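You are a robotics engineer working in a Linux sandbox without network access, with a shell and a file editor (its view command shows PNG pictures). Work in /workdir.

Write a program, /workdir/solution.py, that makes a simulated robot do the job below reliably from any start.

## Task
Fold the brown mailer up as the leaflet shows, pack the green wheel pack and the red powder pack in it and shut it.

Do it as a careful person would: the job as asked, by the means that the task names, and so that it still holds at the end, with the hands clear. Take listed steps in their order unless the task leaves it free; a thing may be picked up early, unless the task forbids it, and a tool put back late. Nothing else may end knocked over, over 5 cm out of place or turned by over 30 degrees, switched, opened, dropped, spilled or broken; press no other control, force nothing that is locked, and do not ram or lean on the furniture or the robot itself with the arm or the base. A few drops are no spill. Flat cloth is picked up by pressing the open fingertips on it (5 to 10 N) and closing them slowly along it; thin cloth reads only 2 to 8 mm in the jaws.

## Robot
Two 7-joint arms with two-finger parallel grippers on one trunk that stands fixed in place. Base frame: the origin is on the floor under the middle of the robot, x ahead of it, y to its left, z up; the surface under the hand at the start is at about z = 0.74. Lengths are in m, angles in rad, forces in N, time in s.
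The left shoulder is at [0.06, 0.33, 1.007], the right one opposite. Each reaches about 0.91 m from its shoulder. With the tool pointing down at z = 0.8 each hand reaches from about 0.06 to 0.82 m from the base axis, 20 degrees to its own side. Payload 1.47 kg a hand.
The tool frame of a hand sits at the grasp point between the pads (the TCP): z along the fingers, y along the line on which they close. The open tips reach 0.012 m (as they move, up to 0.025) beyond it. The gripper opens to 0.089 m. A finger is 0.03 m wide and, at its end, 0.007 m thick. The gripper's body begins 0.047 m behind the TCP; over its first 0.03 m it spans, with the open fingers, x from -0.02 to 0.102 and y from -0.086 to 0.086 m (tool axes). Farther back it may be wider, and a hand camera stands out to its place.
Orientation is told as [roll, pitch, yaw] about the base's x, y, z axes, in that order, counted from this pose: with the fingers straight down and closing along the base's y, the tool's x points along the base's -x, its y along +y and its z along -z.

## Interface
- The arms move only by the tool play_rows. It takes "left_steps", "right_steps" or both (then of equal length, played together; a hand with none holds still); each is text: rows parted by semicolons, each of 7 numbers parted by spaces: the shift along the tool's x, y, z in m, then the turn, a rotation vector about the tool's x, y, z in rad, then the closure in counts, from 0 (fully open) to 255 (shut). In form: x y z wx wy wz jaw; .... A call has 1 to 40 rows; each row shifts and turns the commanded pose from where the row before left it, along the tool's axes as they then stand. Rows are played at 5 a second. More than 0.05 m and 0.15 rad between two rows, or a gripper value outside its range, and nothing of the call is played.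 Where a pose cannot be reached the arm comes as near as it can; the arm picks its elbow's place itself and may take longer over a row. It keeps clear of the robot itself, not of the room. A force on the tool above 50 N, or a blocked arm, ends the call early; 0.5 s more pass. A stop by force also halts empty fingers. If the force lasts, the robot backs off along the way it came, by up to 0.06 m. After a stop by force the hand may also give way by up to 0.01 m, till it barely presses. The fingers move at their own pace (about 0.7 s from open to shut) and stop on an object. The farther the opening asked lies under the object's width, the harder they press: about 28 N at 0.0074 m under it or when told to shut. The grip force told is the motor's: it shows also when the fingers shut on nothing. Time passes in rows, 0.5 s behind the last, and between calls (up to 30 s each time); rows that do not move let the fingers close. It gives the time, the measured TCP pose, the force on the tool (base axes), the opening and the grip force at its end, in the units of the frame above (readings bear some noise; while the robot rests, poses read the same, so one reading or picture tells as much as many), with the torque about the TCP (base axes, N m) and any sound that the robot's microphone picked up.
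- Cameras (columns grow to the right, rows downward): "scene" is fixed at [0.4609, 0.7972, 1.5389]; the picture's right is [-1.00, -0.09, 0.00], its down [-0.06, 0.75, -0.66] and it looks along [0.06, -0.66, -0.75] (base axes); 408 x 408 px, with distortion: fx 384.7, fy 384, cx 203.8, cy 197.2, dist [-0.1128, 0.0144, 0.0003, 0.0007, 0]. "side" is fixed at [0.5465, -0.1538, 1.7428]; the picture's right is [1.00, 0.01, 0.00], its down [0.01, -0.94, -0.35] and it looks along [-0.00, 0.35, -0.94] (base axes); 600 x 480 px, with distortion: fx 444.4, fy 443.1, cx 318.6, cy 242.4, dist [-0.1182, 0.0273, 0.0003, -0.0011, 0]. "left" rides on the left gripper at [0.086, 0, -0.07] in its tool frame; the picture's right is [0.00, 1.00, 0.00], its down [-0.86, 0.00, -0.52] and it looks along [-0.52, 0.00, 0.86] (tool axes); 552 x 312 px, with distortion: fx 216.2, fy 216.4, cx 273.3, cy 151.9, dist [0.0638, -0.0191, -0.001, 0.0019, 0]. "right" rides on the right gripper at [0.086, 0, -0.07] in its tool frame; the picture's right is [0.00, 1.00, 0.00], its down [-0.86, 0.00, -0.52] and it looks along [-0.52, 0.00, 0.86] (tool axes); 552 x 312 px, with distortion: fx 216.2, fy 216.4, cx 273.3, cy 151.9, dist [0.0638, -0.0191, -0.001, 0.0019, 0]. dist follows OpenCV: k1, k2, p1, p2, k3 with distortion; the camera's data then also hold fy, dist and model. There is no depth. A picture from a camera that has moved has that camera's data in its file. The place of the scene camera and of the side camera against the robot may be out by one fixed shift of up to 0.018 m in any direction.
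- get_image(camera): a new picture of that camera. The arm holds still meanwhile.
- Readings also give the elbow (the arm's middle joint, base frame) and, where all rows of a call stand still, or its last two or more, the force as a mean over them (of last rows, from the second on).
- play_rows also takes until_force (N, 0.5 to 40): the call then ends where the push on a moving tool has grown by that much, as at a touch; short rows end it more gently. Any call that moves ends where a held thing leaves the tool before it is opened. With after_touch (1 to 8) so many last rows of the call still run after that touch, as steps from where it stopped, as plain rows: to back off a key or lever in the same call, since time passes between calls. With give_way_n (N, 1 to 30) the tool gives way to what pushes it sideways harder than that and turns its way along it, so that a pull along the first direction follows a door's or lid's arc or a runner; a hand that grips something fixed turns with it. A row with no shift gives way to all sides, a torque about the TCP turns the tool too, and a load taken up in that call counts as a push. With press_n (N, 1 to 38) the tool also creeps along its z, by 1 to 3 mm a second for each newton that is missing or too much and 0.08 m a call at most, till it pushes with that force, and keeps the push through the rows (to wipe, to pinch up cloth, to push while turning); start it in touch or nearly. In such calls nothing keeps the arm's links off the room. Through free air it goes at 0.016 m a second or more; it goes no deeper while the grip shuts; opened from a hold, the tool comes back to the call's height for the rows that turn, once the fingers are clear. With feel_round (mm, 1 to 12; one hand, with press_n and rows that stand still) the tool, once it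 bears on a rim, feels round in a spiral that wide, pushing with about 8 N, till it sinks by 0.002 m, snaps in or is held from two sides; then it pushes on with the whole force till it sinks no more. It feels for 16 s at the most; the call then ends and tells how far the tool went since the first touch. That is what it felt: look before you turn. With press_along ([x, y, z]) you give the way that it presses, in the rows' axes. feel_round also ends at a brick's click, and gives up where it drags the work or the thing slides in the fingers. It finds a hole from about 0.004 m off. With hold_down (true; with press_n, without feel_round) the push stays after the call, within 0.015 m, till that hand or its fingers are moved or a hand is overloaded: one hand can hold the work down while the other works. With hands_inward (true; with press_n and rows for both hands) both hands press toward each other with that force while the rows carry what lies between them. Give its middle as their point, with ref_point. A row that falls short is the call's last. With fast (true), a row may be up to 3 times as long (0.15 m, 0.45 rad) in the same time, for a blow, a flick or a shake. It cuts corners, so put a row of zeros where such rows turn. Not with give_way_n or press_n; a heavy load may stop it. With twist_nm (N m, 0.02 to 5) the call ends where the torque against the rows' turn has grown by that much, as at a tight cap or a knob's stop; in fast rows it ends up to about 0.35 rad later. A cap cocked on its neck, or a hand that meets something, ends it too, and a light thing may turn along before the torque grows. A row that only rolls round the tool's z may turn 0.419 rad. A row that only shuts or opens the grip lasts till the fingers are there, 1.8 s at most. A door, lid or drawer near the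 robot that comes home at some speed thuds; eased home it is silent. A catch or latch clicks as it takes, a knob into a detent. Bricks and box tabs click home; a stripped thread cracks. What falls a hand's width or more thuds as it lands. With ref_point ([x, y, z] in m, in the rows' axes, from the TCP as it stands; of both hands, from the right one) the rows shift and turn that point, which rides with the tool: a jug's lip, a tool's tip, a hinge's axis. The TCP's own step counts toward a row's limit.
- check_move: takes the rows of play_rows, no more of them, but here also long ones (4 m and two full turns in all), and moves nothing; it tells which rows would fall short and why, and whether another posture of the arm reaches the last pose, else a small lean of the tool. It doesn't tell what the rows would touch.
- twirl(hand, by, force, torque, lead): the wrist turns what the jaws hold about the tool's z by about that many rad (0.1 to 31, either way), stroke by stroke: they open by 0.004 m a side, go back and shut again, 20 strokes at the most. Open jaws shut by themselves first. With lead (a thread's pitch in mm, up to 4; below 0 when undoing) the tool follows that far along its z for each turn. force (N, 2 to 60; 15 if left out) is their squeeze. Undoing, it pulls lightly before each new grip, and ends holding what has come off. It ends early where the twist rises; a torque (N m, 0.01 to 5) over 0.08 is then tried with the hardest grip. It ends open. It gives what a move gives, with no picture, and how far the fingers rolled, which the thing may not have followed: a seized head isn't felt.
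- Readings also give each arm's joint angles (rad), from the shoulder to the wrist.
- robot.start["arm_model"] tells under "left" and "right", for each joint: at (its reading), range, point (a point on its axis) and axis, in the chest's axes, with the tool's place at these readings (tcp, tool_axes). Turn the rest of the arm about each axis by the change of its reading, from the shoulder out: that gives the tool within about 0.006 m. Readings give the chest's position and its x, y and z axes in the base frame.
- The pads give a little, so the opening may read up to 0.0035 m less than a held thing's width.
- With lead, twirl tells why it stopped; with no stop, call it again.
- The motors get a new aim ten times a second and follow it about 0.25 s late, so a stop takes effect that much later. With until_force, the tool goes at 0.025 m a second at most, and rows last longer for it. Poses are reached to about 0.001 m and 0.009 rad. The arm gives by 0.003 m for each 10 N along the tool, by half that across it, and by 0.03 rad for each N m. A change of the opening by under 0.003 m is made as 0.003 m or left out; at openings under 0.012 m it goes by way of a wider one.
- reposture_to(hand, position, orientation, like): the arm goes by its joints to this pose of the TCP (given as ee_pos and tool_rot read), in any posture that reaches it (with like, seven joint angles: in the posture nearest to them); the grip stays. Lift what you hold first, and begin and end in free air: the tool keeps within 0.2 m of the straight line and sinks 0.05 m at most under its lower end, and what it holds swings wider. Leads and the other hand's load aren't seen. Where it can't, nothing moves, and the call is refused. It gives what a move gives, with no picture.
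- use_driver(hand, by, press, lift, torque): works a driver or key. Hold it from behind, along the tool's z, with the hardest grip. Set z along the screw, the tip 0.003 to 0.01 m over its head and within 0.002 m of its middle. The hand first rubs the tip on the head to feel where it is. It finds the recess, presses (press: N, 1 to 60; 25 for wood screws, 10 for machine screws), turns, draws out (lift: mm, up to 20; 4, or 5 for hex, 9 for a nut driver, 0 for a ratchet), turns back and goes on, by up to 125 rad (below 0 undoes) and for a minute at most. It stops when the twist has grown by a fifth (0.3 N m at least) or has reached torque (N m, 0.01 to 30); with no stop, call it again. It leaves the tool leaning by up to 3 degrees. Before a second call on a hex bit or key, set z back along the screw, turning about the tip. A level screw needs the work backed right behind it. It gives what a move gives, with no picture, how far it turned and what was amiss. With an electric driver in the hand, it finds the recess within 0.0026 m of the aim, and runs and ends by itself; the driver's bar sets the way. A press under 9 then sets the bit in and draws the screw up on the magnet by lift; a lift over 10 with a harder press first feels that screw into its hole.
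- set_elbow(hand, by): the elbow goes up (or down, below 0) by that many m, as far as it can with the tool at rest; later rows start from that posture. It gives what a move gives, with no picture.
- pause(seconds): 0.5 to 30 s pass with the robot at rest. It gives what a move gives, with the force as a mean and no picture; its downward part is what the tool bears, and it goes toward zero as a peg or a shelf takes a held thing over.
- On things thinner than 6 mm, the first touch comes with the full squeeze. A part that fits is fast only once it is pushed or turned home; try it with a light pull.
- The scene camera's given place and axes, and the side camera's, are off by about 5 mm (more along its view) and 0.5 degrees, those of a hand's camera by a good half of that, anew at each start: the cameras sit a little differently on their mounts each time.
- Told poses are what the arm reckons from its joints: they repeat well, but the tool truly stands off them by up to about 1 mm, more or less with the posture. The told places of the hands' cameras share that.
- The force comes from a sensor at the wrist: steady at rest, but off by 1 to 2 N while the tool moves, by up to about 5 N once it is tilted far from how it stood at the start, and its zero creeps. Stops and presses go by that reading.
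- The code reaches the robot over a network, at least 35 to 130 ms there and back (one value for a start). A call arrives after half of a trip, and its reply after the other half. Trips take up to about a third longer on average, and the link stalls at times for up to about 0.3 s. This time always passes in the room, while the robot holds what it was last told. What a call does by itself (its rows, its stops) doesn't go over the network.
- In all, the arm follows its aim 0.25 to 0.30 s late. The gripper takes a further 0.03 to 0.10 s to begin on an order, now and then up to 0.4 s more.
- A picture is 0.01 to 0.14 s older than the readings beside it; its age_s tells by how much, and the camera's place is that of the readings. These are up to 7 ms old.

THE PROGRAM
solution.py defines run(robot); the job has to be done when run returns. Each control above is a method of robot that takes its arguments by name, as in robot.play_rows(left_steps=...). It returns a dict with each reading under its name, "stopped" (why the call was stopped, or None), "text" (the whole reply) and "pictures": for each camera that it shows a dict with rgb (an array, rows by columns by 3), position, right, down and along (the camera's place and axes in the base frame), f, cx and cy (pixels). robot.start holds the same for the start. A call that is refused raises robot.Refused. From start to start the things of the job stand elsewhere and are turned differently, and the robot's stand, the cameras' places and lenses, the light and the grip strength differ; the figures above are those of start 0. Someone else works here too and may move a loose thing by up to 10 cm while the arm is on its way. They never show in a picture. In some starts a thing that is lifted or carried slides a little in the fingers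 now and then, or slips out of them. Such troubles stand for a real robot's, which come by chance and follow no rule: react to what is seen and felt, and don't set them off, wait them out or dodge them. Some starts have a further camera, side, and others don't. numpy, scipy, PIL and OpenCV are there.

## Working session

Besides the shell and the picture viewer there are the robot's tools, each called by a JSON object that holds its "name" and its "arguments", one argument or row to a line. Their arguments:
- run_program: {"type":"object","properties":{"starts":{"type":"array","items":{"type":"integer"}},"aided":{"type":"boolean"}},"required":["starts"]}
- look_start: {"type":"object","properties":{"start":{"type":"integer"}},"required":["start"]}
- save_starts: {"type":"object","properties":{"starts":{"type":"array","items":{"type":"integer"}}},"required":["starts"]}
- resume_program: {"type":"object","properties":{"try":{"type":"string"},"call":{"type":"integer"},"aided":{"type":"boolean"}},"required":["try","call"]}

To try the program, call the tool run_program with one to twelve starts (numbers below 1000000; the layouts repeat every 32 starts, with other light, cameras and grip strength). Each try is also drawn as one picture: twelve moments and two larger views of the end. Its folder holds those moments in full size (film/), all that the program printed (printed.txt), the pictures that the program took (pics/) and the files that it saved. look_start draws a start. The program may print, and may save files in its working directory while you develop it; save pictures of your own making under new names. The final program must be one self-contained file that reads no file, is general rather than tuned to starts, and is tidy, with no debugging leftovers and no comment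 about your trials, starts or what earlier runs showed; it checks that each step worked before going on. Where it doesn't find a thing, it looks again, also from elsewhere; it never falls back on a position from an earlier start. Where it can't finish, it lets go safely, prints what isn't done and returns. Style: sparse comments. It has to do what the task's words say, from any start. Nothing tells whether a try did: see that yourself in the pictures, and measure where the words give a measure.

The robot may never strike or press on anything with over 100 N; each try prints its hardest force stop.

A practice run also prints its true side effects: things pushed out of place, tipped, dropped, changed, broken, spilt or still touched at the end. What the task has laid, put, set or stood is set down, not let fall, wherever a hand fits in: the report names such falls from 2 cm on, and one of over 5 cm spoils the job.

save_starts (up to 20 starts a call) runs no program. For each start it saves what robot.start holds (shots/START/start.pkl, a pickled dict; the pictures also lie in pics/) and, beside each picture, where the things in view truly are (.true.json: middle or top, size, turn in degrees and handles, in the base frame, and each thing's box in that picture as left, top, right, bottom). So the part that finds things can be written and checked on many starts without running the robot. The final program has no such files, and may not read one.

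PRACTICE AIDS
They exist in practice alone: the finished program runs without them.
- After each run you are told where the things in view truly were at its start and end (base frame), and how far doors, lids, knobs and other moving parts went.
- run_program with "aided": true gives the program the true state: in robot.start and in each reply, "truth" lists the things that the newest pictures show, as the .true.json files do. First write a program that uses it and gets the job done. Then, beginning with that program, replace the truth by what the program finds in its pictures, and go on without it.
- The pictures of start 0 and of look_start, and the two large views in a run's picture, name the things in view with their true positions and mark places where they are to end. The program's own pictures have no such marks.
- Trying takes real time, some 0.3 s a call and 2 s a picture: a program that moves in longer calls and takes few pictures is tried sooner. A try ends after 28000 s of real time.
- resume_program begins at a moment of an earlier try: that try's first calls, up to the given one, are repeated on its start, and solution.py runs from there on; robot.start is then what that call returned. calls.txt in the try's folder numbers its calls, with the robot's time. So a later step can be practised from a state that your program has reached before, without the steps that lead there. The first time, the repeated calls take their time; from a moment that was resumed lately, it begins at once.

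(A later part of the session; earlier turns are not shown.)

{"name": "run_program", "arguments": {
  "starts": [18,50,64,65,66,67,68,69,70,71,72,73],
  "aided": true
}}

```text
start 18: the program ran to its end; ended at 670 s after 319 calls; force stops 0; side effects: none; picture: runs/083_start18/film.png
truly, at the start (base frame, m): brown mailer middle [0.581, 0.054, 0.741], turned -88.0 degrees; green wheel pack middle [0.692, 0.29, 0.75], turned 37.0 degrees; brown mailer inside top [0.585, 0.054, 0.743], turned -88.0 degrees; red powder pack middle [0.63, -0.276, 0.749], turned -20.0 degrees; brown mailer left inner wall middle [0.576, 0.238, 0.741], turned to 0.0 degrees (shut 90.0, open 0.0); brown mailer left wall top middle [0.577, 0.204, 0.741], turned to 0.0 degrees (shut 90.0, open 0.0); brown mailer left outer wall middle [0.578, 0.169, 0.741], turned to -0.0 degrees (shut 90.0, open 0.0); brown mailer left front ear middle [0.494, 0.156, 0.741], turned to -0.0 degrees (shut 90.0, open 0.0); brown mailer left back ear middle [0.663, 0.16, 0.741], turned to 0.0 degrees (shut 90.0, open 0.0); brown mailer left lid wing middle [0.748, 0.154, 0.741], turned to 0.0 degrees (shut 90.0, open 0.0); brown mailer front wall middle [0.496, 0.052, 0.741], turned to 0.0 degrees (shut 90.0, open 0.0); brown mailer back wall middle [0.667, 0.056, 0.741], turned to -0.0 degrees (shut 90.0, open 0.0); brown mailer lid middle [0.751, 0.059, 0.741], turned to -0.0 degrees (shut 90.0, open 0.0)
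truly, at the end (base frame, m): brown mailer middle [0.49, 0.003, 0.741], turned -90.0 degrees; green wheel pack middle [0.491, 0.035, 0.753], turned 3.0 degrees; brown mailer inside top [0.494, 0.003, 0.743], turned -90.0 degrees; red powder pack middle [0.49, -0.033, 0.752], turned -4.0 degrees; brown mailer right lid wing middle [0.544, -0.092, 0.857], turned to 1.1 degrees (shut 90.0, open 0.0); brown mailer left lid wing middle [0.545, 0.098, 0.857], turned to 0.0 degrees (shut 90.0, open 0.0); brown mailer tuck flap middle [0.545, 0.003, 0.937], turned to -0.0 degrees (shut 90.0, open 0.0); brown mailer right wall top middle [0.49, -0.077, 0.805], turned to 82.6 degrees (shut 90.0, open 0.0); brown mailer left wall top middle [0.49, 0.083, 0.805], turned to 87.4 degrees (shut 90.0, open 0.0); brown mailer lid middle [0.545, 0.003, 0.857], turned to 0.3 degrees (shut 90.0, open 0.0); brown mailer right outer wall middle [0.49, -0.08, 0.773], turned to 89.6 degrees (shut 90.0, open 0.0); brown mailer left outer wall middle [0.49, 0.087, 0.773], turned to 89.5 degrees (shut 90.0, open 0.0); brown mailer right inner wall middle [0.49, -0.073, 0.774], turned to 96.7 degrees (shut 90.0, open 0.0); brown mailer left inner wall middle [0.49, 0.079, 0.774], turned to 91.9 degrees (shut 90.0, open 0.0); brown mailer right back ear middle [0.52, -0.077, 0.772], turned to 89.5 degrees (shut 90.0, open 0.0); brown mailer left back ear middle [0.52, 0.083, 0.772], turned to 89.5 degrees (shut 90.0, open 0.0)
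truly, parts that move: brown mailer left inner wall turns from 90 (shut) to 0 (open) degrees: 0 at the start, 0 to 109.6 on the way, 91.9 at the end; brown mailer left wall top turns from 90 (shut) to 0 (open) degrees: 0 at the start, -0.5 to 87.5 on the way, 87.4 at the end; brown mailer left outer wall turns from 90 (shut) to 0 (open) degrees: -0 at the start, -0 to 90.4 on the way, 89.5 at the end; brown mailer left front ear turns from 90 (shut) to 0 (open) degrees: -0 at the start, -3.1 to -0 on the way, -1 at the end; brown mailer left back ear turns from 90 (shut) to 0 (open) degrees: 0 at the start, -1.5 to 142.4 on the way, 89.5 at the end; brown mailer left lid wing turns from 90 (shut) to 0 (open) degrees: 0 at the start, 0 to 0 on the way, 0 at the end; brown mailer front wall turns from 90 (shut) to 0 (open) degrees: 0 at the start, -3.3 to 0 on the way, -1.2 at the end; brown mailer back wall turns from 90 (shut) to 0 (open) degrees: -0 at the start, -0 to 89.7 on the way, 89.4 at the end
Could not slide the tray back: the front wall is not gripped.
Could not slide the tray back: the front wall is not gripped.
Could not slide the tray back: the front wall is not gripped.
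Could not slide the tray back: the front wall is not gripped.

start 50: the program ran to its end; ended at 691 s after 319 calls; force stops 0; side effects: none; picture: runs/083_start50/film.png
truly, at the start (base frame, m): brown mailer middle [0.581, 0.054, 0.741], turned -88.0 degrees; green wheel pack middle [0.692, 0.29, 0.75], turned 37.0 degrees; brown mailer inside top [0.585, 0.054, 0.743], turned -88.0 degrees; red powder pack middle [0.63, -0.276, 0.749], turned -20.0 degrees; brown mailer left front ear middle [0.494, 0.156, 0.741], turned to -0.0 degrees (shut 90.0, open 0.0); brown mailer left inner wall middle [0.576, 0.238, 0.741], turned to 0.0 degrees (shut 90.0, open 0.0); brown mailer left wall top middle [0.577, 0.204, 0.741], turned to 0.0 degrees (shut 90.0, open 0.0); brown mailer left outer wall middle [0.578, 0.169, 0.741], turned to -0.0 degrees (shut 90.0, open 0.0); brown mailer front wall middle [0.496, 0.052, 0.741], turned to 0.0 degrees (shut 90.0, open 0.0); brown mailer left back ear middle [0.663, 0.16, 0.741], turned to 0.0 degrees (shut 90.0, open 0.0)
truly, at the end (base frame, m): brown mailer middle [0.491, 0.001, 0.741], turned -90.0 degrees; green wheel pack middle [0.492, 0.034, 0.753], turned 4.0 degrees; brown mailer inside top [0.495, 0.001, 0.743], turned -90.0 degrees; red powder pack middle [0.492, -0.034, 0.752], turned -3.0 degrees; brown mailer right lid wing middle [0.545, -0.094, 0.857], turned to 1.1 degrees (shut 90.0, open 0.0); brown mailer left lid wing middle [0.545, 0.097, 0.857], turned to 0.0 degrees (shut 90.0, open 0.0); brown mailer tuck flap middle [0.543, 0.002, 0.937], turned to 0.0 degrees (shut 90.0, open 0.0); brown mailer right wall top middle [0.491, -0.079, 0.805], turned to 82.6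 degrees (shut 90.0, open 0.0); brown mailer left wall top middle [0.491, 0.082, 0.805], turned to 83.4 degrees (shut 90.0, open 0.0); brown mailer lid middle [0.545, 0.002, 0.857], turned to 1.7 degrees (shut 90.0, open 0.0); brown mailer right outer wall middle [0.491, -0.082, 0.773], turned to 89.6 degrees (shut 90.0, open 0.0); brown mailer left outer wall middle [0.491, 0.085, 0.773], turned to 89.6 degrees (shut 90.0, open 0.0); brown mailer right inner wall middle [0.491, -0.075, 0.774], turned to 96.7 degrees (shut 90.0, open 0.0); brown mailer left inner wall middle [0.491, 0.078, 0.774], turned to 95.9 degrees (shut 90.0, open 0.0); brown mailer right back ear middle [0.522, -0.079, 0.772], turned to 89.5 degrees (shut 90.0, open 0.0); brown mailer left back ear middle [0.522, 0.082, 0.772], turned to 89.5 degrees (shut 90.0, open 0.0)
truly, parts that move: brown mailer left front ear turns from 90 (shut) to 0 (open) degrees: -0 at the start, -2.7 to -0 on the way, -1 at the end; brown mailer left inner wall turns from 90 (shut) to 0 (open) degrees: 0 at the start, 0 to 109.2 on the way, 95.9 at the end; brown mailer left wall top turns from 90 (shut) to 0 (open) degrees: 0 at the start, -0.5 to 83.4 on the way, 83.4 at the end; brown mailer left outer wall turns from 90 (shut) to 0 (open) degrees: -0 at the start, -0 to 90.4 on the way, 89.6 at the end; brown mailer front wall turns from 90 (shut) to 0 (open) degrees: 0 at the start, -1.6 to 0 on the way, -1.1 at the end; brown mailer left back ear turns from 90 (shut) to 0 (open) degrees: 0 at the start, -1.4 to 143.4 on the way, 89.5 at the end; brown mailer right wall top turns from 90 (shut) to 0 (open) degrees: 0 at the start, 0 to 82.6 on the way, 82.6 at the end; brown mailer right inner wall turns from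 90 (shut) to 0 (open) degrees: 0 at the start, 0 to 109.4 on the way, 96.7 at the end
Could not slide the tray back: the front wall is not gripped.
Could not slide the tray back: the front wall is not gripped.
Could not slide the tray back: the front wall is not gripped.
Could not slide the tray back: the front wall is not gripped.

start 64: the program ran to its end; ended at 829 s after 360 calls; force stops 0; side effects: none; picture: runs/083_start64/film.png
truly, at the start (base frame, m): brown mailer middle [0.514, 0.219, 0.741], turned -53.0 degrees; green wheel pack middle [0.508, 0.493, 0.75], turned 175.0 degrees; brown mailer inside top [0.517, 0.222, 0.743], turned -53.0 degrees; red powder pack middle [0.479, -0.151, 0.749], turned -91.0 degrees; brown mailer right front ear middle [0.508, 0.086, 0.741], turned to -0.0 degrees (shut 90.0, open 0.0); brown mailer left inner wall middle [0.404, 0.367, 0.741], turned to 0.0 degrees (shut 90.0, open 0.0); brown mailer left back ear middle [0.52, 0.353, 0.741], turned to 0.0 degrees (shut 90.0, open 0.0); brown mailer left wall top middle [0.425, 0.34, 0.741], turned to 0.0 degrees (shut 90.0, open 0.0); brown mailer left lid wing middle [0.593, 0.397, 0.741], turned to 0.0 degrees (shut 90.0, open 0.0); brown mailer front wall middle [0.445, 0.169, 0.741], turned to 0.0 degrees (shut 90.0, open 0.0); brown mailer left outer wall middle [0.445, 0.312, 0.741], turned to -0.0 degrees (shut 90.0, open 0.0); brown mailer right wall top middle [0.603, 0.099, 0.741], turned to 0.0 degrees (shut 90.0, open 0.0); brown mailer right outer wall middle [0.582, 0.127, 0.741], turned to -0.0 degrees (shut 90.0, open 0.0); brown mailer right inner wall middle [0.624, 0.071, 0.741], turned to 0.0 degrees (shut 90.0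, open 0.0); brown mailer back wall middle [0.583, 0.27, 0.741], turned to -0.0 degrees (shut 90.0, open 0.0); brown mailer left front ear middle [0.385, 0.253, 0.741], turned to -0.0 degrees (shut 90.0, open 0.0)
truly, at the end (base frame, m): brown mailer middle [0.575, 0.002, 0.741], turned -91.0 degrees; green wheel pack middle [0.579, 0.034, 0.753], turned -177.0 degrees; brown mailer inside top [0.579, 0.002, 0.743], turned -91.0 degrees; red powder pack middle [0.578, -0.035, 0.752], turned 175.0 degrees; brown mailer right wall top middle [0.574, -0.078, 0.805], turned to 82.8 degrees (shut 90.0, open 0.0); brown mailer left wall top middle [0.576, 0.082, 0.805], turned to 85.3 degrees (shut 90.0, open 0.0); brown mailer right lid wing middle [0.576, -0.069, 0.78], turned to 92.9 degrees (shut 90.0, open 0.0); brown mailer right outer wall middle [0.574, -0.082, 0.773], turned to 89.6 degrees (shut 90.0, open 0.0); brown mailer left lid wing middle [0.578, 0.072, 0.78], turned to 93.6 degrees (shut 90.0, open 0.0); brown mailer right inner wall middle [0.574, -0.075, 0.774], turned to 96.5 degrees (shut 90.0, open 0.0); brown mailer right front ear middle [0.544, -0.078, 0.772], turned to 89.5 degrees (shut 90.0, open 0.0); brown mailer left outer wall middle [0.576, 0.085, 0.773], turned to 89.6 degrees (shut 90.0, open 0.0); brown mailer left inner wall middle [0.576, 0.078, 0.774], turned to 94.0 degrees (shut 90.0, open 0.0); brown mailer left front ear middle [0.546, 0.082, 0.772], turned to 89.5 degrees (shut 90.0, open 0.0); brown mailer right back ear middle [0.604, -0.079, 0.771], turned to 89.5 degrees (shut 90.0, open 0.0); brown mailer left back ear middle [0.606, 0.081, 0.771], turned to 89.5 degrees (shut 90.0, open 0.0)
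truly, parts that move: brown mailer right front ear turns from 90 (shut) to 0 (open) degrees: -0 at the start, -0.1 to 142.7 on the way, 89.5 at the end; brown mailer left inner wall turns from 90 (shut) to 0 (open) degrees: 0 at the start, 0 to 109.1 on the way, 94 at the end; brown mailer left back ear turns from 90 (shut) to 0 (open) degrees: 0 at the start, -1.4 to 142.9 on the way, 89.5 at the end; brown mailer left wall top turns from 90 (shut) to 0 (open) degrees: 0 at the start, -0.5 to 85.3 on the way, 85.3 at the end; brown mailer left lid wing turns from 90 (shut) to 0 (open) degrees: 0 at the start, 0 to 157.1 on the way, 93.6 at the end; brown mailer front wall turns from 90 (shut) to 0 (open) degrees: 0 at the start, 0 to 133.9 on the way, 89.8 at the end; brown mailer left outer wall turns from 90 (shut) to 0 (open) degrees: -0 at the start, -0 to 90.4 on the way, 89.6 at the end; brown mailer right wall top turns from 90 (shut) to 0 (open) degrees: 0 at the start, 0 to 82.8 on the way, 82.8 at the end

start 65: the program ran to its end; ended at 859 s after 375 calls; force stops 0; side effects: none; picture: runs/083_start65/film.png
truly, at the start (base frame, m): brown mailer middle [0.631, 0.02, 0.741], turned 40.0 degrees; green wheel pack middle [0.588, 0.316, 0.75], turned 48.0 degrees; brown mailer inside top [0.628, 0.023, 0.743], turned 40.0 degrees; red powder pack middle [0.618, -0.249, 0.749], turned -30.0 degrees; brown mailer left inner wall middle [0.49, -0.099, 0.741], turned to 0.0 degrees (shut 90.0, open 0.0); brown mailer left wall top middle [0.516, -0.076, 0.741], turned to 0.0 degrees (shut 90.0, open 0.0); brown mailer left outer wall middle [0.543, -0.054, 0.741], turned to -0.0 degrees (shut 90.0, open 0.0); brown mailer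 left front ear middle [0.606, -0.111, 0.741], turned to -0.0 degrees (shut 90.0, open 0.0); brown mailer left back ear middle [0.497, 0.018, 0.741], turned to 0.0 degrees (shut 90.0, open 0.0); brown mailer left lid wing middle [0.448, 0.088, 0.741], turned to 0.0 degrees (shut 90.0, open 0.0); brown mailer front wall middle [0.686, -0.045, 0.741], turned to 0.0 degrees (shut 90.0, open 0.0); brown mailer back wall middle [0.575, 0.086, 0.741], turned to -0.0 degrees (shut 90.0, open 0.0); brown mailer lid middle [0.521, 0.15, 0.741], turned to -0.0 degrees (shut 90.0, open 0.0)
truly, at the end (base frame, m): brown mailer middle [0.577, 0.001, 0.741], turned -91.0 degrees; green wheel pack middle [0.578, 0.034, 0.753], turned 3.0 degrees; brown mailer inside top [0.581, 0.001, 0.743], turned -91.0 degrees; red powder pack middle [0.58, -0.035, 0.752], turned -3.0 degrees; brown mailer right wall top middle [0.576, -0.079, 0.805], turned to 82.5 degrees (shut 90.0, open 0.0); brown mailer left wall top middle [0.579, 0.081, 0.805], turned to 84.9 degrees (shut 90.0, open 0.0); brown mailer right lid wing middle [0.577, -0.07, 0.78], turned to 92.4 degrees (shut 90.0, open 0.0); brown mailer left lid wing middle [0.58, 0.072, 0.78], turned to 92.5 degrees (shut 90.0, open 0.0); brown mailer right outer wall middle [0.576, -0.082, 0.773], turned to 89.6 degrees (shut 90.0, open 0.0); brown mailer right inner wall middle [0.576, -0.075, 0.774], turned to 96.8 degrees (shut 90.0, open 0.0); brown mailer right front ear middle [0.546, -0.079, 0.772], turned to 89.5 degrees (shut 90.0, open 0.0); brown mailer left outer wall middle [0.579, 0.085, 0.773], turned to 89.6 degrees (shut 90.0, open 0.0); brown mailer left inner wall middle [0.579, 0.077, 0.774], turned to 94.4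 degrees (shut 90.0, open 0.0); brown mailer left front ear middle [0.549, 0.082, 0.772], turned to 89.5 degrees (shut 90.0, open 0.0); brown mailer right back ear middle [0.606, -0.08, 0.771], turned to 89.5 degrees (shut 90.0, open 0.0); brown mailer left back ear middle [0.609, 0.081, 0.771], turned to 89.5 degrees (shut 90.0, open 0.0)
truly, parts that move: brown mailer left inner wall turns from 90 (shut) to 0 (open) degrees: 0 at the start, 0 to 109.5 on the way, 94.4 at the end; brown mailer left wall top turns from 90 (shut) to 0 (open) degrees: 0 at the start, -0.5 to 85.5 on the way, 84.9 at the end; brown mailer left outer wall turns from 90 (shut) to 0 (open) degrees: -0 at the start, -0 to 90.4 on the way, 89.6 at the end; brown mailer left front ear turns from 90 (shut) to 0 (open) degrees: -0 at the start, -0 to 142.2 on the way, 89.5 at the end; brown mailer left back ear turns from 90 (shut) to 0 (open) degrees: 0 at the start, -1.1 to 143.6 on the way, 89.5 at the end; brown mailer left lid wing turns from 90 (shut) to 0 (open) degrees: 0 at the start, 0 to 155.6 on the way, 92.5 at the end; brown mailer front wall turns from 90 (shut) to 0 (open) degrees: 0 at the start, 0 to 133.5 on the way, 89.7 at the end; brown mailer back wall turns from 90 (shut) to 0 (open) degrees: -0 at the start, -0 to 91 on the way, 90.7 at the end

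start 66: the program ran to its end; ended at 878 s after 373 calls; force stops 0; side effects: none; picture: runs/083_start66/film.png
truly, at the start (base frame, m): brown mailer middle [0.525, 0.081, 0.741], turned 49.0 degrees; green wheel pack middle [0.592, 0.399, 0.75], turned -137.0 degrees; brown mailer inside top [0.522, 0.084, 0.743], turned 49.0 degrees; red powder pack middle [0.566, -0.211, 0.749], turned -56.0 degrees; brown mailer right lid wing middle [0.46, 0.264, 0.741], turned to 0.0 degrees (shut 90.0, open 0.0); brown mailer right back ear middle [0.53, 0.214, 0.741], turned to 0.0 degrees (shut 90.0, open 0.0); brown mailer right inner wall middle [0.646, 0.219, 0.741], turned to 0.0 degrees (shut 90.0, open 0.0); brown mailer right wall top middle [0.624, 0.194, 0.741], turned to 0.0 degrees (shut 90.0, open 0.0); brown mailer left inner wall middle [0.404, -0.058, 0.741], turned to 0.0 degrees (shut 90.0, open 0.0); brown mailer right outer wall middle [0.601, 0.167, 0.741], turned to -0.0 degrees (shut 90.0, open 0.0); brown mailer left wall top middle [0.426, -0.032, 0.741], turned to 0.0 degrees (shut 90.0, open 0.0); brown mailer left front ear middle [0.52, -0.053, 0.741], turned to -0.0 degrees (shut 90.0, open 0.0); brown mailer left outer wall middle [0.449, -0.006, 0.741], turned to -0.0 degrees (shut 90.0, open 0.0); brown mailer lid middle [0.397, 0.193, 0.741], turned to -0.0 degrees (shut 90.0, open 0.0); brown mailer back wall middle [0.461, 0.137, 0.741], turned to -0.0 degrees (shut 90.0, open 0.0); brown mailer tuck flap middle [0.337, 0.245, 0.741], turned to -0.0 degrees (shut 90.0, open 0.0)
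truly, at the end (base frame, m): brown mailer middle [0.576, 0.0, 0.741], turned -91.0 degrees; green wheel pack middle [0.577, 0.032, 0.753], turned -177.0 degrees; brown mailer inside top [0.58, 0.0, 0.743], turned -91.0 degrees; red powder pack middle [0.575, -0.037, 0.752], turned -5.0 degrees; brown mailer right wall top middle [0.574, -0.08, 0.805], turned to 84.8 degrees (shut 90.0, open 0.0); brown mailer left wall top middle [0.577, 0.081, 0.805], turned to 85.9 degrees (shut 90.0, open 0.0); brown mailer right lid wing middle [0.576, -0.07, 0.78], turned to 93.5 degrees (shut 90.0, open 0.0); brown mailer left lid wing middle [0.578, 0.071, 0.78], turned to 92.4 degrees (shut 90.0, open 0.0); brown mailer right outer wall middle [0.574, -0.083, 0.773], turned to 89.6 degrees (shut 90.0, open 0.0); brown mailer right inner wall middle [0.574, -0.076, 0.774], turned to 94.6 degrees (shut 90.0, open 0.0); brown mailer right front ear middle [0.544, -0.079, 0.772], turned to 89.5 degrees (shut 90.0, open 0.0); brown mailer left outer wall middle [0.577, 0.084, 0.773], turned to 89.6 degrees (shut 90.0, open 0.0); brown mailer left inner wall middle [0.577, 0.077, 0.774], turned to 93.4 degrees (shut 90.0, open 0.0); brown mailer left front ear middle [0.547, 0.081, 0.772], turned to 89.5 degrees (shut 90.0, open 0.0); brown mailer right back ear middle [0.604, -0.08, 0.771], turned to 89.5 degrees (shut 90.0, open 0.0); brown mailer left back ear middle [0.607, 0.08, 0.771], turned to 89.5 degrees (shut 90.0, open 0.0)
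truly, parts that move: brown mailer right lid wing turns from 90 (shut) to 0 (open) degrees: 0 at the start, -1.2 to 156.9 on the way, 93.5 at the end; brown mailer right back ear turns from 90 (shut) to 0 (open) degrees: 0 at the start, -1.4 to 143.8 on the way, 89.5 at the end; brown mailer right inner wall turns from 90 (shut) to 0 (open) degrees: 0 at the start, 0 to 109.1 on the way, 94.6 at the end; brown mailer right wall top turns from 90 (shut) to 0 (open) degrees: 0 at the start, 0 to 84.8 on the way, 84.8 at the end; brown mailer left inner wall turns from 90 (shut) to 0 (open) degrees: 0 at the start, -0.1 to 108.8 on the way, 93.4 at the end; brown mailer right outer wall turns from 90 (shut) to 0 (open) degrees: -0 at the start, -0 to 90.4 on the way, 89.6 at the end; brown mailer left wall top turns from 90 (shut) to 0 (open) degrees: 0 at the start, -0.5 to 86 on the way, 85.9 at the end; brown mailer left front ear turns from 90 (shut) to 0 (open) degrees: -0 at the start, -0 to 143.1 on the way, 89.5 at the end

start 67: the program ran to its end; ended at 812 s after 355 calls; force stops 0; side effects: none; picture: runs/083_start67/film.png
truly, at the start (base frame, m): brown mailer middle [0.572, 0.066, 0.741], turned -130.0 degrees; green wheel pack middle [0.57, 0.439, 0.75], turned -115.0 degrees; brown mailer inside top [0.575, 0.063, 0.743], turned -130.0 degrees; red powder pack middle [0.584, -0.229, 0.749], turned -38.0 degrees; brown mailer front wall middle [0.507, 0.121, 0.741], turned to 0.0 degrees (shut 90.0, open 0.0); brown mailer left front ear middle [0.575, 0.199, 0.741], turned to -0.0 degrees (shut 90.0, open 0.0); brown mailer right front ear middle [0.441, 0.041, 0.741], turned to -0.0 degrees (shut 90.0, open 0.0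); brown mailer right inner wall middle [0.453, -0.075, 0.741], turned to 0.0 degrees (shut 90.0, open 0.0); brown mailer right wall top middle [0.475, -0.049, 0.741], turned to 0.0 degrees (shut 90.0, open 0.0); brown mailer right outer wall middle [0.498, -0.022, 0.741], turned to -0.0 degrees (shut 90.0, open 0.0); brown mailer left outer wall middle [0.647, 0.153, 0.741], turned to -0.0 degrees (shut 90.0, open 0.0); brown mailer right back ear middle [0.569, -0.068, 0.741], turned to 0.0 degrees (shut 90.0, open 0.0); brown mailer left wall top middle [0.669, 0.18, 0.741], turned to 0.0 degrees (shut 90.0, open 0.0); brown mailer left inner wall middle [0.691, 0.206, 0.741], turned to 0.0 degrees (shut 90.0, open 0.0); brown mailer back wall middle [0.637, 0.01, 0.741], turned to -0.0 degrees (shut 90.0, open 0.0); brown mailer right lid wing middle [0.64, -0.117, 0.741], turned to 0.0 degrees (shut 90.0, open 0.0)
truly, at the end (base frame, m): brown mailer middle [0.573, 0.002, 0.741], turned -90.0 degrees; green wheel pack middle [0.575, 0.034, 0.753], turned -177.0 degrees; brown mailer inside top [0.577, 0.002, 0.743], turned -90.0 degrees; red powder pack middle [0.575, -0.034, 0.752], turned -2.0 degrees; brown mailer right wall top middle [0.573, -0.079, 0.805], turned to 84.1 degrees (shut 90.0, open 0.0); brown mailer left wall top middle [0.573, 0.082, 0.805], turned to 83.2 degrees (shut 90.0, open 0.0); brown mailer right lid wing middle [0.574, -0.069, 0.78], turned to 92.8 degrees (shut 90.0, open 0.0); brown mailer right outer wall middle [0.573, -0.082, 0.773], turned to 89.6 degrees (shut 90.0, open 0.0); brown mailer left lid wing middle [0.575, 0.072, 0.78], turned to 93.3 degrees (shut 90.0, open 0.0); brown mailer right inner wall middle [0.573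, -0.075, 0.774], turned to 95.2 degrees (shut 90.0, open 0.0); brown mailer right front ear middle [0.542, -0.078, 0.772], turned to 89.5 degrees (shut 90.0, open 0.0); brown mailer left outer wall middle [0.573, 0.085, 0.773], turned to 89.6 degrees (shut 90.0, open 0.0); brown mailer left inner wall middle [0.573, 0.078, 0.774], turned to 96.1 degrees (shut 90.0, open 0.0); brown mailer left front ear middle [0.543, 0.082, 0.772], turned to 89.5 degrees (shut 90.0, open 0.0); brown mailer right back ear middle [0.603, -0.079, 0.771], turned to 89.5 degrees (shut 90.0, open 0.0); brown mailer left back ear middle [0.603, 0.082, 0.771], turned to 89.5 degrees (shut 90.0, open 0.0)
truly, parts that move: brown mailer front wall turns from 90 (shut) to 0 (open) degrees: 0 at the start, 0 to 132.1 on the way, 89.9 at the end; brown mailer left front ear turns from 90 (shut) to 0 (open) degrees: -0 at the start, -0 to 144.1 on the way, 89.5 at the end; brown mailer right front ear turns from 90 (shut) to 0 (open) degrees: -0 at the start, -0 to 144.2 on the way, 89.5 at the end; brown mailer right inner wall turns from 90 (shut) to 0 (open) degrees: 0 at the start, 0 to 108.5 on the way, 95.2 at the end; brown mailer right wall top turns from 90 (shut) to 0 (open) degrees: 0 at the start, 0 to 84.1 on the way, 84.1 at the end; brown mailer right outer wall turns from 90 (shut) to 0 (open) degrees: -0 at the start, -0 to 90.4 on the way, 89.6 at the end; brown mailer left outer wall turns from 90 (shut) to 0 (open) degrees: -0 at the start, -0 to 90.4 on the way, 89.6 at the end; brown mailer right back ear turns from 90 (shut) to 0 (open) degrees: 0 at the start, -1.7 to 142.7 on the way, 89.5 at the end

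start 68: the program ran to its end; ended at 813 s after 349 calls; force stops 0; side effects: none; picture: runs/083_start68/film.png
truly, at the start (base frame, m): brown mailer middle [0.547, 0.012, 0.741], turned -104.0 degrees; green wheel pack middle [0.6, 0.312, 0.75], turned -20.0 degrees; brown mailer inside top [0.551, 0.011, 0.743], turned -104.0 degrees; red powder pack middle [0.57, -0.27, 0.749], turned 171.0 degrees; brown mailer left front ear middle [0.492, 0.133, 0.741], turned to -0.0 degrees (shut 90.0, open 0.0); brown mailer front wall middle [0.465, 0.033, 0.741], turned to 0.0 degrees (shut 90.0, open 0.0); brown mailer right inner wall middle [0.502, -0.166, 0.741], turned to 0.0 degrees (shut 90.0, open 0.0); brown mailer right wall top middle [0.51, -0.133, 0.741], turned to 0.0 degrees (shut 90.0, open 0.0); brown mailer right front ear middle [0.44, -0.068, 0.741], turned to -0.0 degrees (shut 90.0, open 0.0); brown mailer left outer wall middle [0.576, 0.123, 0.741], turned to -0.0 degrees (shut 90.0, open 0.0); brown mailer left wall top middle [0.584, 0.157, 0.741], turned to 0.0 degrees (shut 90.0, open 0.0); brown mailer right outer wall middle [0.519, -0.099, 0.741], turned to -0.0 degrees (shut 90.0, open 0.0); brown mailer left inner wall middle [0.593, 0.19, 0.741], turned to 0.0 degrees (shut 90.0, open 0.0); brown mailer right back ear middle [0.603, -0.109, 0.741], turned to 0.0 degrees (shut 90.0, open 0.0); brown mailer left back ear middle [0.655, 0.092, 0.741], turned to 0.0 degrees (shut 90.0, open 0.0); brown mailer back wall middle [0.63, -0.009, 0.741], turned to -0.0 degrees (shut 90.0, open 0.0)
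truly, at the end (base frame, m): brown mailer middle [0.577, 0.001, 0.741], turned -91.0 degrees; green wheel pack middle [0.578, 0.033, 0.753], turned 4.0 degrees; brown mailer inside top [0.581, 0.001, 0.743], turned -91.0 degrees; red powder pack middle [0.579, -0.036, 0.752], turned 177.0 degrees; brown mailer right wall top middle [0.576, -0.079, 0.805], turned to 82.7 degrees (shut 90.0, open 0.0); brown mailer left wall top middle [0.578, 0.081, 0.805], turned to 83.7 degrees (shut 90.0, open 0.0); brown mailer right lid wing middle [0.577, -0.07, 0.781], turned to 92.7 degrees (shut 90.0, open 0.0); brown mailer left lid wing middle [0.579, 0.072, 0.781], turned to 92.8 degrees (shut 90.0, open 0.0); brown mailer right outer wall middle [0.576, -0.082, 0.773], turned to 89.6 degrees (shut 90.0, open 0.0); brown mailer right inner wall middle [0.576, -0.075, 0.774], turned to 96.6 degrees (shut 90.0, open 0.0); brown mailer right front ear middle [0.546, -0.078, 0.772], turned to 89.5 degrees (shut 90.0, open 0.0); brown mailer left outer wall middle [0.578, 0.085, 0.773], turned to 89.6 degrees (shut 90.0, open 0.0); brown mailer left inner wall middle [0.578, 0.078, 0.774], turned to 95.6 degrees (shut 90.0, open 0.0); brown mailer left front ear middle [0.548, 0.082, 0.772], turned to 89.5 degrees (shut 90.0, open 0.0); brown mailer right back ear middle [0.606, -0.079, 0.771], turned to 89.5 degrees (shut 90.0, open 0.0); brown mailer left back ear middle [0.608, 0.081, 0.771], turned to 89.5 degrees (shut 90.0, open 0.0)
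truly, parts that move: brown mailer left front ear turns from 90 (shut) to 0 (open) degrees: -0 at the start, -0 to 141.2 on the way, 89.5 at the end; brown mailer front wall turns from 90 (shut) to 0 (open) degrees: 0 at the start, 0 to 132 on the way, 89.8 at the end; brown mailer right inner wall turns from 90 (shut) to 0 (open) degrees: 0 at the start, 0 to 108.9 on the way, 96.6 at the end; brown mailer right wall top turns from 90 (shut) to 0 (open) degrees: 0 at the start, 0 to 82.7 on the way, 82.7 at the end; brown mailer right front ear turns from 90 (shut) to 0 (open) degrees: -0 at the start, -0 to 142 on the way, 89.5 at the end; brown mailer left outer wall turns from 90 (shut) to 0 (open) degrees: -0 at the start, -0 to 90.4 on the way, 89.6 at the end; brown mailer left wall top turns from 90 (shut) to 0 (open) degrees: 0 at the start, -0.5 to 84 on the way, 83.7 at the end; brown mailer right outer wall turns from 90 (shut) to 0 (open) degrees: -0 at the start, -0 to 90.4 on the way, 89.6 at the end

start 69: the program ran to its end; ended at 841 s after 363 calls; force stops 0; side effects: none; picture: runs/083_start69/film.png
truly, at the start (base frame, m): brown mailer middle [0.629, 0.005, 0.741], turned 137.0 degrees; green wheel pack middle [0.632, 0.312, 0.75], turned 158.0 degrees; brown mailer inside top [0.626, 0.002, 0.743], turned 137.0 degrees; red powder pack middle [0.62, -0.305, 0.749], turned -106.0 degrees; brown mailer tuck flap middle [0.458, -0.177, 0.741], turned to -0.0 degrees (shut 90.0, open 0.0); brown mailer lid middle [0.513, -0.118, 0.741], turned to -0.0 degrees (shut 90.0, open 0.0); brown mailer right lid wing middle [0.444, -0.053, 0.741], turned to 0.0 degrees (shut 90.0, open 0.0); brown mailer left lid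 wing middle [0.582, -0.184, 0.741], turned to 0.0 degrees (shut 90.0, open 0.0); brown mailer back wall middle [0.57, -0.057, 0.741], turned to -0.0 degrees (shut 90.0, open 0.0); brown mailer right back ear middle [0.496, 0.015, 0.741], turned to 0.0 degrees (shut 90.0, open 0.0); brown mailer left back ear middle [0.647, -0.127, 0.741], turned to 0.0 degrees (shut 90.0, open 0.0); brown mailer right outer wall middle [0.545, 0.084, 0.741], turned to -0.0 degrees (shut 90.0, open 0.0); brown mailer right wall top middle [0.52, 0.108, 0.741], turned to 0.0 degrees (shut 90.0, open 0.0); brown mailer left outer wall middle [0.713, -0.074, 0.741], turned to -0.0 degrees (shut 90.0, open 0.0)
truly, at the end (base frame, m): brown mailer middle [0.572, 0.001, 0.741], turned -90.0 degrees; green wheel pack middle [0.574, 0.033, 0.753], turned -177.0 degrees; brown mailer inside top [0.576, 0.001, 0.743], turned -90.0 degrees; red powder pack middle [0.57, -0.036, 0.752], turned -2.0 degrees; brown mailer right wall top middle [0.572, -0.079, 0.805], turned to 84.3 degrees (shut 90.0, open 0.0); brown mailer left wall top middle [0.572, 0.081, 0.805], turned to 87.2 degrees (shut 90.0, open 0.0); brown mailer right lid wing middle [0.573, -0.07, 0.781], turned to 93.5 degrees (shut 90.0, open 0.0); brown mailer left lid wing middle [0.574, 0.072, 0.781], turned to 91.5 degrees (shut 90.0, open 0.0); brown mailer right outer wall middle [0.572, -0.083, 0.773], turned to 89.6 degrees (shut 90.0, open 0.0); brown mailer right inner wall middle [0.572, -0.076, 0.774], turned to 95.0 degrees (shut 90.0, open 0.0); brown mailer right front ear middle [0.542, -0.079, 0.772], turned to 89.5 degrees (shut 90.0, open 0.0); brown mailer left outer wall middle [0.572, 0.084, 0.773], turned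 to 89.6 degrees (shut 90.0, open 0.0); brown mailer left inner wall middle [0.572, 0.077, 0.774], turned to 92.2 degrees (shut 90.0, open 0.0); brown mailer left front ear middle [0.542, 0.081, 0.772], turned to 89.5 degrees (shut 90.0, open 0.0); brown mailer right back ear middle [0.602, -0.079, 0.772], turned to 89.5 degrees (shut 90.0, open 0.0); brown mailer left back ear middle [0.602, 0.081, 0.772], turned to 89.5 degrees (shut 90.0, open 0.0)
truly, parts that move: brown mailer tuck flap turns from 90 (shut) to 0 (open) degrees: -0 at the start, -0 to 123.9 on the way, 89 at the end; brown mailer lid turns from 90 (shut) to 0 (open) degrees: -0 at the start, -3.6 to 90.6 on the way, 90.6 at the end; brown mailer right lid wing turns from 90 (shut) to 0 (open) degrees: 0 at the start, -0.7 to 157.3 on the way, 93.5 at the end; brown mailer left lid wing turns from 90 (shut) to 0 (open) degrees: 0 at the start, 0 to 153.6 on the way, 91.5 at the end; brown mailer back wall turns from 90 (shut) to 0 (open) degrees: -0 at the start, -0 to 91 on the way, 90.2 at the end; brown mailer right back ear turns from 90 (shut) to 0 (open) degrees: 0 at the start, -1.5 to 141.9 on the way, 89.5 at the end; brown mailer left back ear turns from 90 (shut) to 0 (open) degrees: 0 at the start, -1.5 to 141.2 on the way, 89.5 at the end; brown mailer right outer wall turns from 90 (shut) to 0 (open) degrees: -0 at the start, -0 to 90.4 on the way, 89.6 at the end

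start 70: the program ran to its end; ended at 817 s after 345 calls; force stops 0; side effects: none; picture: runs/083_start70/film.png
truly, at the start (base frame, m): brown mailer middle [0.505, -0.072, 0.741], turned -129.0 degrees; green wheel pack middle [0.544, 0.305, 0.75], turned 30.0 degrees; brown mailer inside top [0.508, -0.074, 0.743], turned -129.0 degrees; red powder pack middle [0.5, -0.364, 0.749], turned -144.0 degrees; brown mailer right lid wing middle [0.576, -0.253, 0.741], turned to 0.0 degrees (shut 90.0, open 0.0); brown mailer right back ear middle [0.504, -0.205, 0.741], turned to 0.0 degrees (shut 90.0, open 0.0); brown mailer lid middle [0.636, -0.179, 0.741], turned to -0.0 degrees (shut 90.0, open 0.0); brown mailer tuck flap middle [0.698, -0.229, 0.741], turned to -0.0 degrees (shut 90.0, open 0.0); brown mailer left front ear middle [0.505, 0.062, 0.741], turned to -0.0 degrees (shut 90.0, open 0.0); brown mailer back wall middle [0.571, -0.126, 0.741], turned to -0.0 degrees (shut 90.0, open 0.0); brown mailer right wall top middle [0.41, -0.188, 0.741], turned to 0.0 degrees (shut 90.0, open 0.0); brown mailer right inner wall middle [0.388, -0.214, 0.741], turned to 0.0 degrees (shut 90.0, open 0.0); brown mailer right outer wall middle [0.432, -0.161, 0.741], turned to -0.0 degrees (shut 90.0, open 0.0); brown mailer front wall middle [0.439, -0.018, 0.741], turned to 0.0 degrees (shut 90.0, open 0.0); brown mailer left outer wall middle [0.577, 0.018, 0.741], turned to -0.0 degrees (shut 90.0, open 0.0); brown mailer left wall top middle [0.599, 0.045, 0.741], turned to 0.0 degrees (shut 90.0, open 0.0)
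truly, at the end (base frame, m): brown mailer middle [0.574, 0.0, 0.741], turned -90.0 degrees; green wheel pack middle [0.576, 0.034, 0.753], turned 4.0 degrees; brown mailer inside top [0.578, 0.0, 0.743], turned -90.0 degrees; red powder pack middle [0.576, -0.036, 0.752], turned -3.0 degrees; brown mailer right wall top middle [0.574, -0.08, 0.805], turned to 83.3 degrees (shut 90.0, open 0.0); brown mailer left wall top middle [0.574, 0.08, 0.805], turned to 83.6 degrees (shut 90.0, open 0.0); brown mailer right lid wing middle [0.575, -0.071, 0.78], turned to 92.9 degrees (shut 90.0, open 0.0); brown mailer right outer wall middle [0.574, -0.084, 0.773], turned to 89.6 degrees (shut 90.0, open 0.0); brown mailer left lid wing middle [0.575, 0.071, 0.78], turned to 91.2 degrees (shut 90.0, open 0.0); brown mailer right inner wall middle [0.574, -0.077, 0.774], turned to 96.0 degrees (shut 90.0, open 0.0); brown mailer right front ear middle [0.544, -0.08, 0.772], turned to 89.5 degrees (shut 90.0, open 0.0); brown mailer left outer wall middle [0.574, 0.083, 0.773], turned to 89.6 degrees (shut 90.0, open 0.0); brown mailer left inner wall middle [0.574, 0.076, 0.774], turned to 95.7 degrees (shut 90.0, open 0.0); brown mailer left front ear middle [0.544, 0.08, 0.772], turned to 89.5 degrees (shut 90.0, open 0.0); brown mailer right back ear middle [0.604, -0.08, 0.771], turned to 89.5 degrees (shut 90.0, open 0.0); brown mailer left back ear middle [0.604, 0.08, 0.771], turned to 89.5 degrees (shut 90.0, open 0.0)
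truly, parts that move: brown mailer right lid wing turns from 90 (shut) to 0 (open) degrees: 0 at the start, -0.9 to 157.2 on the way, 92.9 at the end; brown mailer right back ear turns from 90 (shut) to 0 (open) degrees: 0 at the start, -1.4 to 143.4 on the way, 89.5 at the end; brown mailer lid turns from 90 (shut) to 0 (open) degrees: -0 at the start, -4 to 90.5 on the way, 90.4 at the end; brown mailer tuck flap turns from 90 (shut) to 0 (open) degrees: -0 at the start, -0 to 123.6 on the way, 89.2 at the end; brown mailer left front ear turns from 90 (shut) to 0 (open) degrees: -0 at the start, -0.1 to 143.1 on the way, 89.5 at the end; brown mailer back wall turns from 90 (shut) to 0 (open) degrees: -0 at the start, -0 to 90.8 on the way, 90.6 at the end; brown mailer right wall top turns from 90 (shut) to 0 (open) degrees: 0 at the start, 0 to 83.3 on the way, 83.3 at the end; brown mailer right inner wall turns from 90 (shut) to 0 (open) degrees: 0 at the start, 0 to 109.4 on the way, 96 at the end

start 71: the program ran to its end; ended at 787 s after 336 calls; force stops 0; side effects: none; picture: runs/083_start71/film.png
truly, at the start (base frame, m): brown mailer middle [0.523, 0.143, 0.741], turned -103.0 degrees; green wheel pack middle [0.584, 0.456, 0.75], turned -153.0 degrees; brown mailer inside top [0.527, 0.143, 0.743], turned -103.0 degrees; red powder pack middle [0.623, -0.223, 0.749], turned 89.0 degrees; brown mailer right inner wall middle [0.482, -0.036, 0.741], turned to 0.0 degrees (shut 90.0, open 0.0); brown mailer right wall top middle [0.49, -0.003, 0.741], turned to 0.0 degrees (shut 90.0, open 0.0); brown mailer right outer wall middle [0.498, 0.031, 0.741], turned to -0.0 degrees (shut 90.0, open 0.0); brown mailer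 right front ear middle [0.418, 0.061, 0.741], turned to -0.0 degrees (shut 90.0, open 0.0); brown mailer right back ear middle [0.582, 0.024, 0.741], turned to 0.0 degrees (shut 90.0, open 0.0); brown mailer right lid wing middle [0.667, 0.013, 0.741], turned to 0.0 degrees (shut 90.0, open 0.0); brown mailer front wall middle [0.44, 0.163, 0.741], turned to 0.0 degrees (shut 90.0, open 0.0); brown mailer left front ear middle [0.465, 0.263, 0.741], turned to -0.0 degrees (shut 90.0, open 0.0); brown mailer back wall middle [0.607, 0.124, 0.741], turned to -0.0 degrees (shut 90.0, open 0.0); brown mailer left outer wall middle [0.549, 0.256, 0.741], turned to -0.0 degrees (shut 90.0, open 0.0); brown mailer left wall top middle [0.557, 0.29, 0.741], turned to 0.0 degrees (shut 90.0, open 0.0); brown mailer lid middle [0.689, 0.106, 0.741], turned to -0.0 degrees (shut 90.0, open 0.0)
truly, at the end (base frame, m): brown mailer middle [0.574, 0.001, 0.741], turned -91.0 degrees; green wheel pack middle [0.577, 0.031, 0.753], turned -178.0 degrees; brown mailer inside top [0.578, 0.001, 0.743], turned -91.0 degrees; red powder pack middle [0.577, -0.037, 0.752], turned -4.0 degrees; brown mailer right wall top middle [0.572, -0.079, 0.805], turned to 82.9 degrees (shut 90.0, open 0.0); brown mailer left wall top middle [0.576, 0.081, 0.805], turned to 83.8 degrees (shut 90.0, open 0.0); brown mailer right lid wing middle [0.574, -0.07, 0.78], turned to 92.0 degrees (shut 90.0, open 0.0); brown mailer left lid wing middle [0.577, 0.071, 0.78], turned to 93.4 degrees (shut 90.0, open 0.0); brown mailer right outer wall middle [0.572, -0.083, 0.773], turned to 89.6 degrees (shut 90.0, open 0.0); brown mailer right inner wall middle [0.573, -0.076, 0.774], turned to 96.4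 degrees (shut 90.0, open 0.0); brown mailer right front ear middle [0.542, -0.079, 0.772], turned to 89.5 degrees (shut 90.0, open 0.0); brown mailer left outer wall middle [0.576, 0.084, 0.773], turned to 89.6 degrees (shut 90.0, open 0.0); brown mailer left inner wall middle [0.576, 0.077, 0.774], turned to 95.5 degrees (shut 90.0, open 0.0); brown mailer left front ear middle [0.546, 0.082, 0.772], turned to 89.5 degrees (shut 90.0, open 0.0); brown mailer right back ear middle [0.602, -0.08, 0.771], turned to 89.5 degrees (shut 90.0, open 0.0); brown mailer left back ear middle [0.606, 0.08, 0.771], turned to 89.5 degrees (shut 90.0, open 0.0)
truly, parts that move: brown mailer right inner wall turns from 90 (shut) to 0 (open) degrees: 0 at the start, 0 to 109.5 on the way, 96.4 at the end; brown mailer right wall top turns from 90 (shut) to 0 (open) degrees: 0 at the start, 0 to 82.9 on the way, 82.9 at the end; brown mailer right outer wall turns from 90 (shut) to 0 (open) degrees: -0 at the start, -0 to 90.4 on the way, 89.6 at the end; brown mailer right front ear turns from 90 (shut) to 0 (open) degrees: -0 at the start, -0 to 142.1 on the way, 89.5 at the end; brown mailer right back ear turns from 90 (shut) to 0 (open) degrees: 0 at the start, -1.2 to 142.3 on the way, 89.5 at the end; brown mailer right lid wing turns from 90 (shut) to 0 (open) degrees: 0 at the start, 0 to 154.6 on the way, 92 at the end; brown mailer front wall turns from 90 (shut) to 0 (open) degrees: 0 at the start, 0 to 131.7 on the way, 89.8 at the end; brown mailer left front ear turns from 90 (shut) to 0 (open) degrees: -0 at the start, -0 to 144.5 on the way, 89.5 at the end

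start 72: the program ran to its end; ended at 789 s after 337 calls; force stops 0; side effects: none; picture: runs/083_start72/film.png
truly, at the start (base frame, m): brown mailer middle [0.533, 0.006, 0.741], turned -105.0 degrees; green wheel pack middle [0.6, 0.354, 0.75], turned -176.0 degrees; brown mailer inside top [0.537, 0.004, 0.743], turned -105.0 degrees; red powder pack middle [0.637, -0.262, 0.749], turned 147.0 degrees; brown mailer right inner wall middle [0.485, -0.172, 0.741], turned to 0.0 degrees (shut 90.0, open 0.0); brown mailer right wall top middle [0.494, -0.139, 0.741], turned to 0.0 degrees (shut 90.0, open 0.0); brown mailer right front ear middle [0.425, -0.073, 0.741], turned to -0.0 degrees (shut 90.0, open 0.0); brown mailer right outer wall middle [0.503, -0.106, 0.741], turned to -0.0 degrees (shut 90.0, open 0.0); brown mailer left front ear middle [0.478, 0.127, 0.741], turned to -0.0 degrees (shut 90.0, open 0.0); brown mailer right back ear middle [0.587, -0.116, 0.741], turned to 0.0 degrees (shut 90.0, open 0.0); brown mailer front wall middle [0.451, 0.028, 0.741], turned to 0.0 degrees (shut 90.0, open 0.0); brown mailer left outer wall middle [0.563, 0.117, 0.741], turned to -0.0 degrees (shut 90.0, open 0.0); brown mailer left wall top middle [0.572, 0.15, 0.741], turned to 0.0 degrees (shut 90.0, open 0.0); brown mailer left inner wall middle [0.58, 0.183, 0.741], turned to 0.0 degrees (shut 90.0, open 0.0); brown mailer left back ear middle [0.641, 0.084, 0.741], turned to 0.0 degrees (shut 90.0, open 0.0); brown mailer right lid wing middle [0.672, -0.13, 0.741], turned to 0.0 degrees (shut 90.0, open 0.0)
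truly, at the end (base frame, m): brown mailer middle [0.578, -0.001, 0.741], turned -91.0 degrees; green wheel pack middle [0.584, 0.033, 0.753], turned 2.0 degrees; brown mailer inside top [0.582, -0.001, 0.743], turned -91.0 degrees; red powder pack middle [0.579, -0.036, 0.752], turned -5.0 degrees; brown mailer right wall top middle [0.576, -0.081, 0.805], turned to 83.5 degrees (shut 90.0, open 0.0); brown mailer left wall top middle [0.579, 0.079, 0.805], turned to 84.7 degrees (shut 90.0, open 0.0); brown mailer right lid wing middle [0.577, -0.072, 0.78], turned to 93.7 degrees (shut 90.0, open 0.0); brown mailer right outer wall middle [0.576, -0.084, 0.773], turned to 89.6 degrees (shut 90.0, open 0.0); brown mailer right inner wall middle [0.576, -0.077, 0.774], turned to 95.8 degrees (shut 90.0, open 0.0); brown mailer left lid wing middle [0.581, 0.069, 0.78], turned to 94.1 degrees (shut 90.0, open 0.0); brown mailer right front ear middle [0.545, -0.08, 0.772], turned to 89.5 degrees (shut 90.0, open 0.0); brown mailer left outer wall middle [0.579, 0.083, 0.773], turned to 89.6 degrees (shut 90.0, open 0.0); brown mailer left inner wall middle [0.579, 0.075, 0.774], turned to 94.6 degrees (shut 90.0, open 0.0); brown mailer left front ear middle [0.549, 0.08, 0.772], turned to 89.5 degrees (shut 90.0, open 0.0); brown mailer right back ear middle [0.606, -0.082, 0.771], turned to 89.5 degrees (shut 90.0, open 0.0); brown mailer left back ear middle [0.609, 0.078, 0.771], turned to 89.5 degrees (shut 90.0, open 0.0)
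truly, parts that move: brown mailer right inner wall turns from 90 (shut) to 0 (open) degrees: 0 at the start, 0 to 109.3 on the way, 95.8 at the end; brown mailer right wall top turns from 90 (shut) to 0 (open) degrees: 0 at the start, 0 to 83.5 on the way, 83.5 at the end; brown mailer right front ear turns from 90 (shut) to 0 (open) degrees: -0 at the start, -1.1 to 143 on the way, 89.5 at the end; brown mailer right outer wall turns from 90 (shut) to 0 (open) degrees: -0 at the start, -0 to 90.4 on the way, 89.6 at the end; brown mailer left front ear turns from 90 (shut) to 0 (open) degrees: -0 at the start, -1.1 to 141.6 on the way, 89.5 at the end; brown mailer right back ear turns from 90 (shut) to 0 (open) degrees: 0 at the start, -1.4 to 146.3 on the way, 89.5 at the end; brown mailer front wall turns from 90 (shut) to 0 (open) degrees: 0 at the start, -0.1 to 134.9 on the way, 89.7 at the end; brown mailer left outer wall turns from 90 (shut) to 0 (open) degrees: -0 at the start, -0 to 90.4 on the way, 89.6 at the end

start 73: the program ran to its end; ended at 875 s after 395 calls; force stops 0; side effects: none; picture: runs/083_start73/film.png
truly, at the start (base frame, m): brown mailer middle [0.479, 0.038, 0.741], turned -122.0 degrees; green wheel pack middle [0.566, 0.377, 0.75], turned 78.0 degrees; brown mailer inside top [0.482, 0.036, 0.743], turned -122.0 degrees; red powder pack middle [0.556, -0.257, 0.749], turned 56.0 degrees; brown mailer left inner wall middle [0.577, 0.193, 0.741], turned to 0.0 degrees (shut 90.0, open 0.0); brown mailer right inner wall middle [0.38, -0.118, 0.741], turned to 0.0 degrees (shut 90.0, open 0.0); brown mailer left wall top middle [0.559, 0.164, 0.741], turned to 0.0 degrees (shut 90.0, open 0.0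); brown mailer right wall top middle [0.399, -0.089, 0.741], turned to 0.0 degrees (shut 90.0, open 0.0); brown mailer right back ear middle [0.494, -0.095, 0.741], turned to 0.0 degrees (shut 90.0, open 0.0); brown mailer left front ear middle [0.463, 0.171, 0.741], turned to -0.0 degrees (shut 90.0, open 0.0); brown mailer right outer wall middle [0.417, -0.059, 0.741], turned to -0.0 degrees (shut 90.0, open 0.0); brown mailer left outer wall middle [0.54, 0.135, 0.741], turned to -0.0 degrees (shut 90.0, open 0.0); brown mailer right lid wing middle [0.571, -0.133, 0.741], turned to 0.0 degrees (shut 90.0, open 0.0); brown mailer right front ear middle [0.352, -0.005, 0.741], turned to -0.0 degrees (shut 90.0, open 0.0); brown mailer back wall middle [0.551, -0.008, 0.741], turned to -0.0 degrees (shut 90.0, open 0.0); brown mailer left back ear middle [0.605, 0.081, 0.741], turned to 0.0 degrees (shut 90.0, open 0.0)
truly, at the end (base frame, m): brown mailer middle [0.575, 0.0, 0.741], turned -91.0 degrees; green wheel pack middle [0.576, 0.034, 0.753], turned 4.0 degrees; brown mailer inside top [0.579, 0.0, 0.743], turned -91.0 degrees; red powder pack middle [0.573, -0.036, 0.752], turned -3.0 degrees; brown mailer right wall top middle [0.574, -0.08, 0.805], turned to 85.8 degrees (shut 90.0, open 0.0); brown mailer left wall top middle [0.576, 0.08, 0.805], turned to 86.3 degrees (shut 90.0, open 0.0); brown mailer right lid wing middle [0.575, -0.071, 0.78], turned to 94.0 degrees (shut 90.0, open 0.0); brown mailer right outer wall middle [0.573, -0.084, 0.773], turned to 89.6 degrees (shut 90.0, open 0.0); brown mailer right inner wall middle [0.574, -0.077, 0.774], turned to 93.5 degrees (shut 90.0, open 0.0); brown mailer right front ear middle [0.543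, -0.08, 0.772], turned to 89.5 degrees (shut 90.0, open 0.0); brown mailer left lid wing middle [0.577, 0.071, 0.78], turned to 92.7 degrees (shut 90.0, open 0.0); brown mailer left outer wall middle [0.576, 0.083, 0.773], turned to 89.6 degrees (shut 90.0, open 0.0); brown mailer left inner wall middle [0.576, 0.076, 0.774], turned to 93.1 degrees (shut 90.0, open 0.0); brown mailer left front ear middle [0.546, 0.08, 0.772], turned to 89.5 degrees (shut 90.0, open 0.0); brown mailer right back ear middle [0.603, -0.081, 0.771], turned to 89.5 degrees (shut 90.0, open 0.0); brown mailer left back ear middle [0.606, 0.079, 0.771], turned to 89.5 degrees (shut 90.0, open 0.0)
truly, parts that move: brown mailer left inner wall turns from 90 (shut) to 0 (open) degrees: 0 at the start, 0 to 110.8 on the way, 93.1 at the end; brown mailer right inner wall turns from 90 (shut) to 0 (open) degrees: 0 at the start, 0 to 107.8 on the way, 93.5 at the end; brown mailer left wall top turns from 90 (shut) to 0 (open) degrees: 0 at the start, -0.5 to 86.3 on the way, 86.3 at the end; brown mailer right wall top turns from 90 (shut) to 0 (open) degrees: 0 at the start, 0 to 85.8 on the way, 85.8 at the end; brown mailer right back ear turns from 90 (shut) to 0 (open) degrees: 0 at the start, -1.2 to 144.1 on the way, 89.5 at the end; brown mailer left front ear turns from 90 (shut) to 0 (open) degrees: -0 at the start, -0 to 142.6 on the way, 89.5 at the end; brown mailer right outer wall turns from 90 (shut) to 0 (open) degrees: -0 at the start, -0 to 90.4 on the way, 89.6 at the end; brown mailer left outer wall turns from 90 (shut) to 0 (open) degrees: -0 at the start, -0 to 90.4 on the way, 89.6 at the end
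Could not pack the green wheel pack: the green wheel pack slipped.
```

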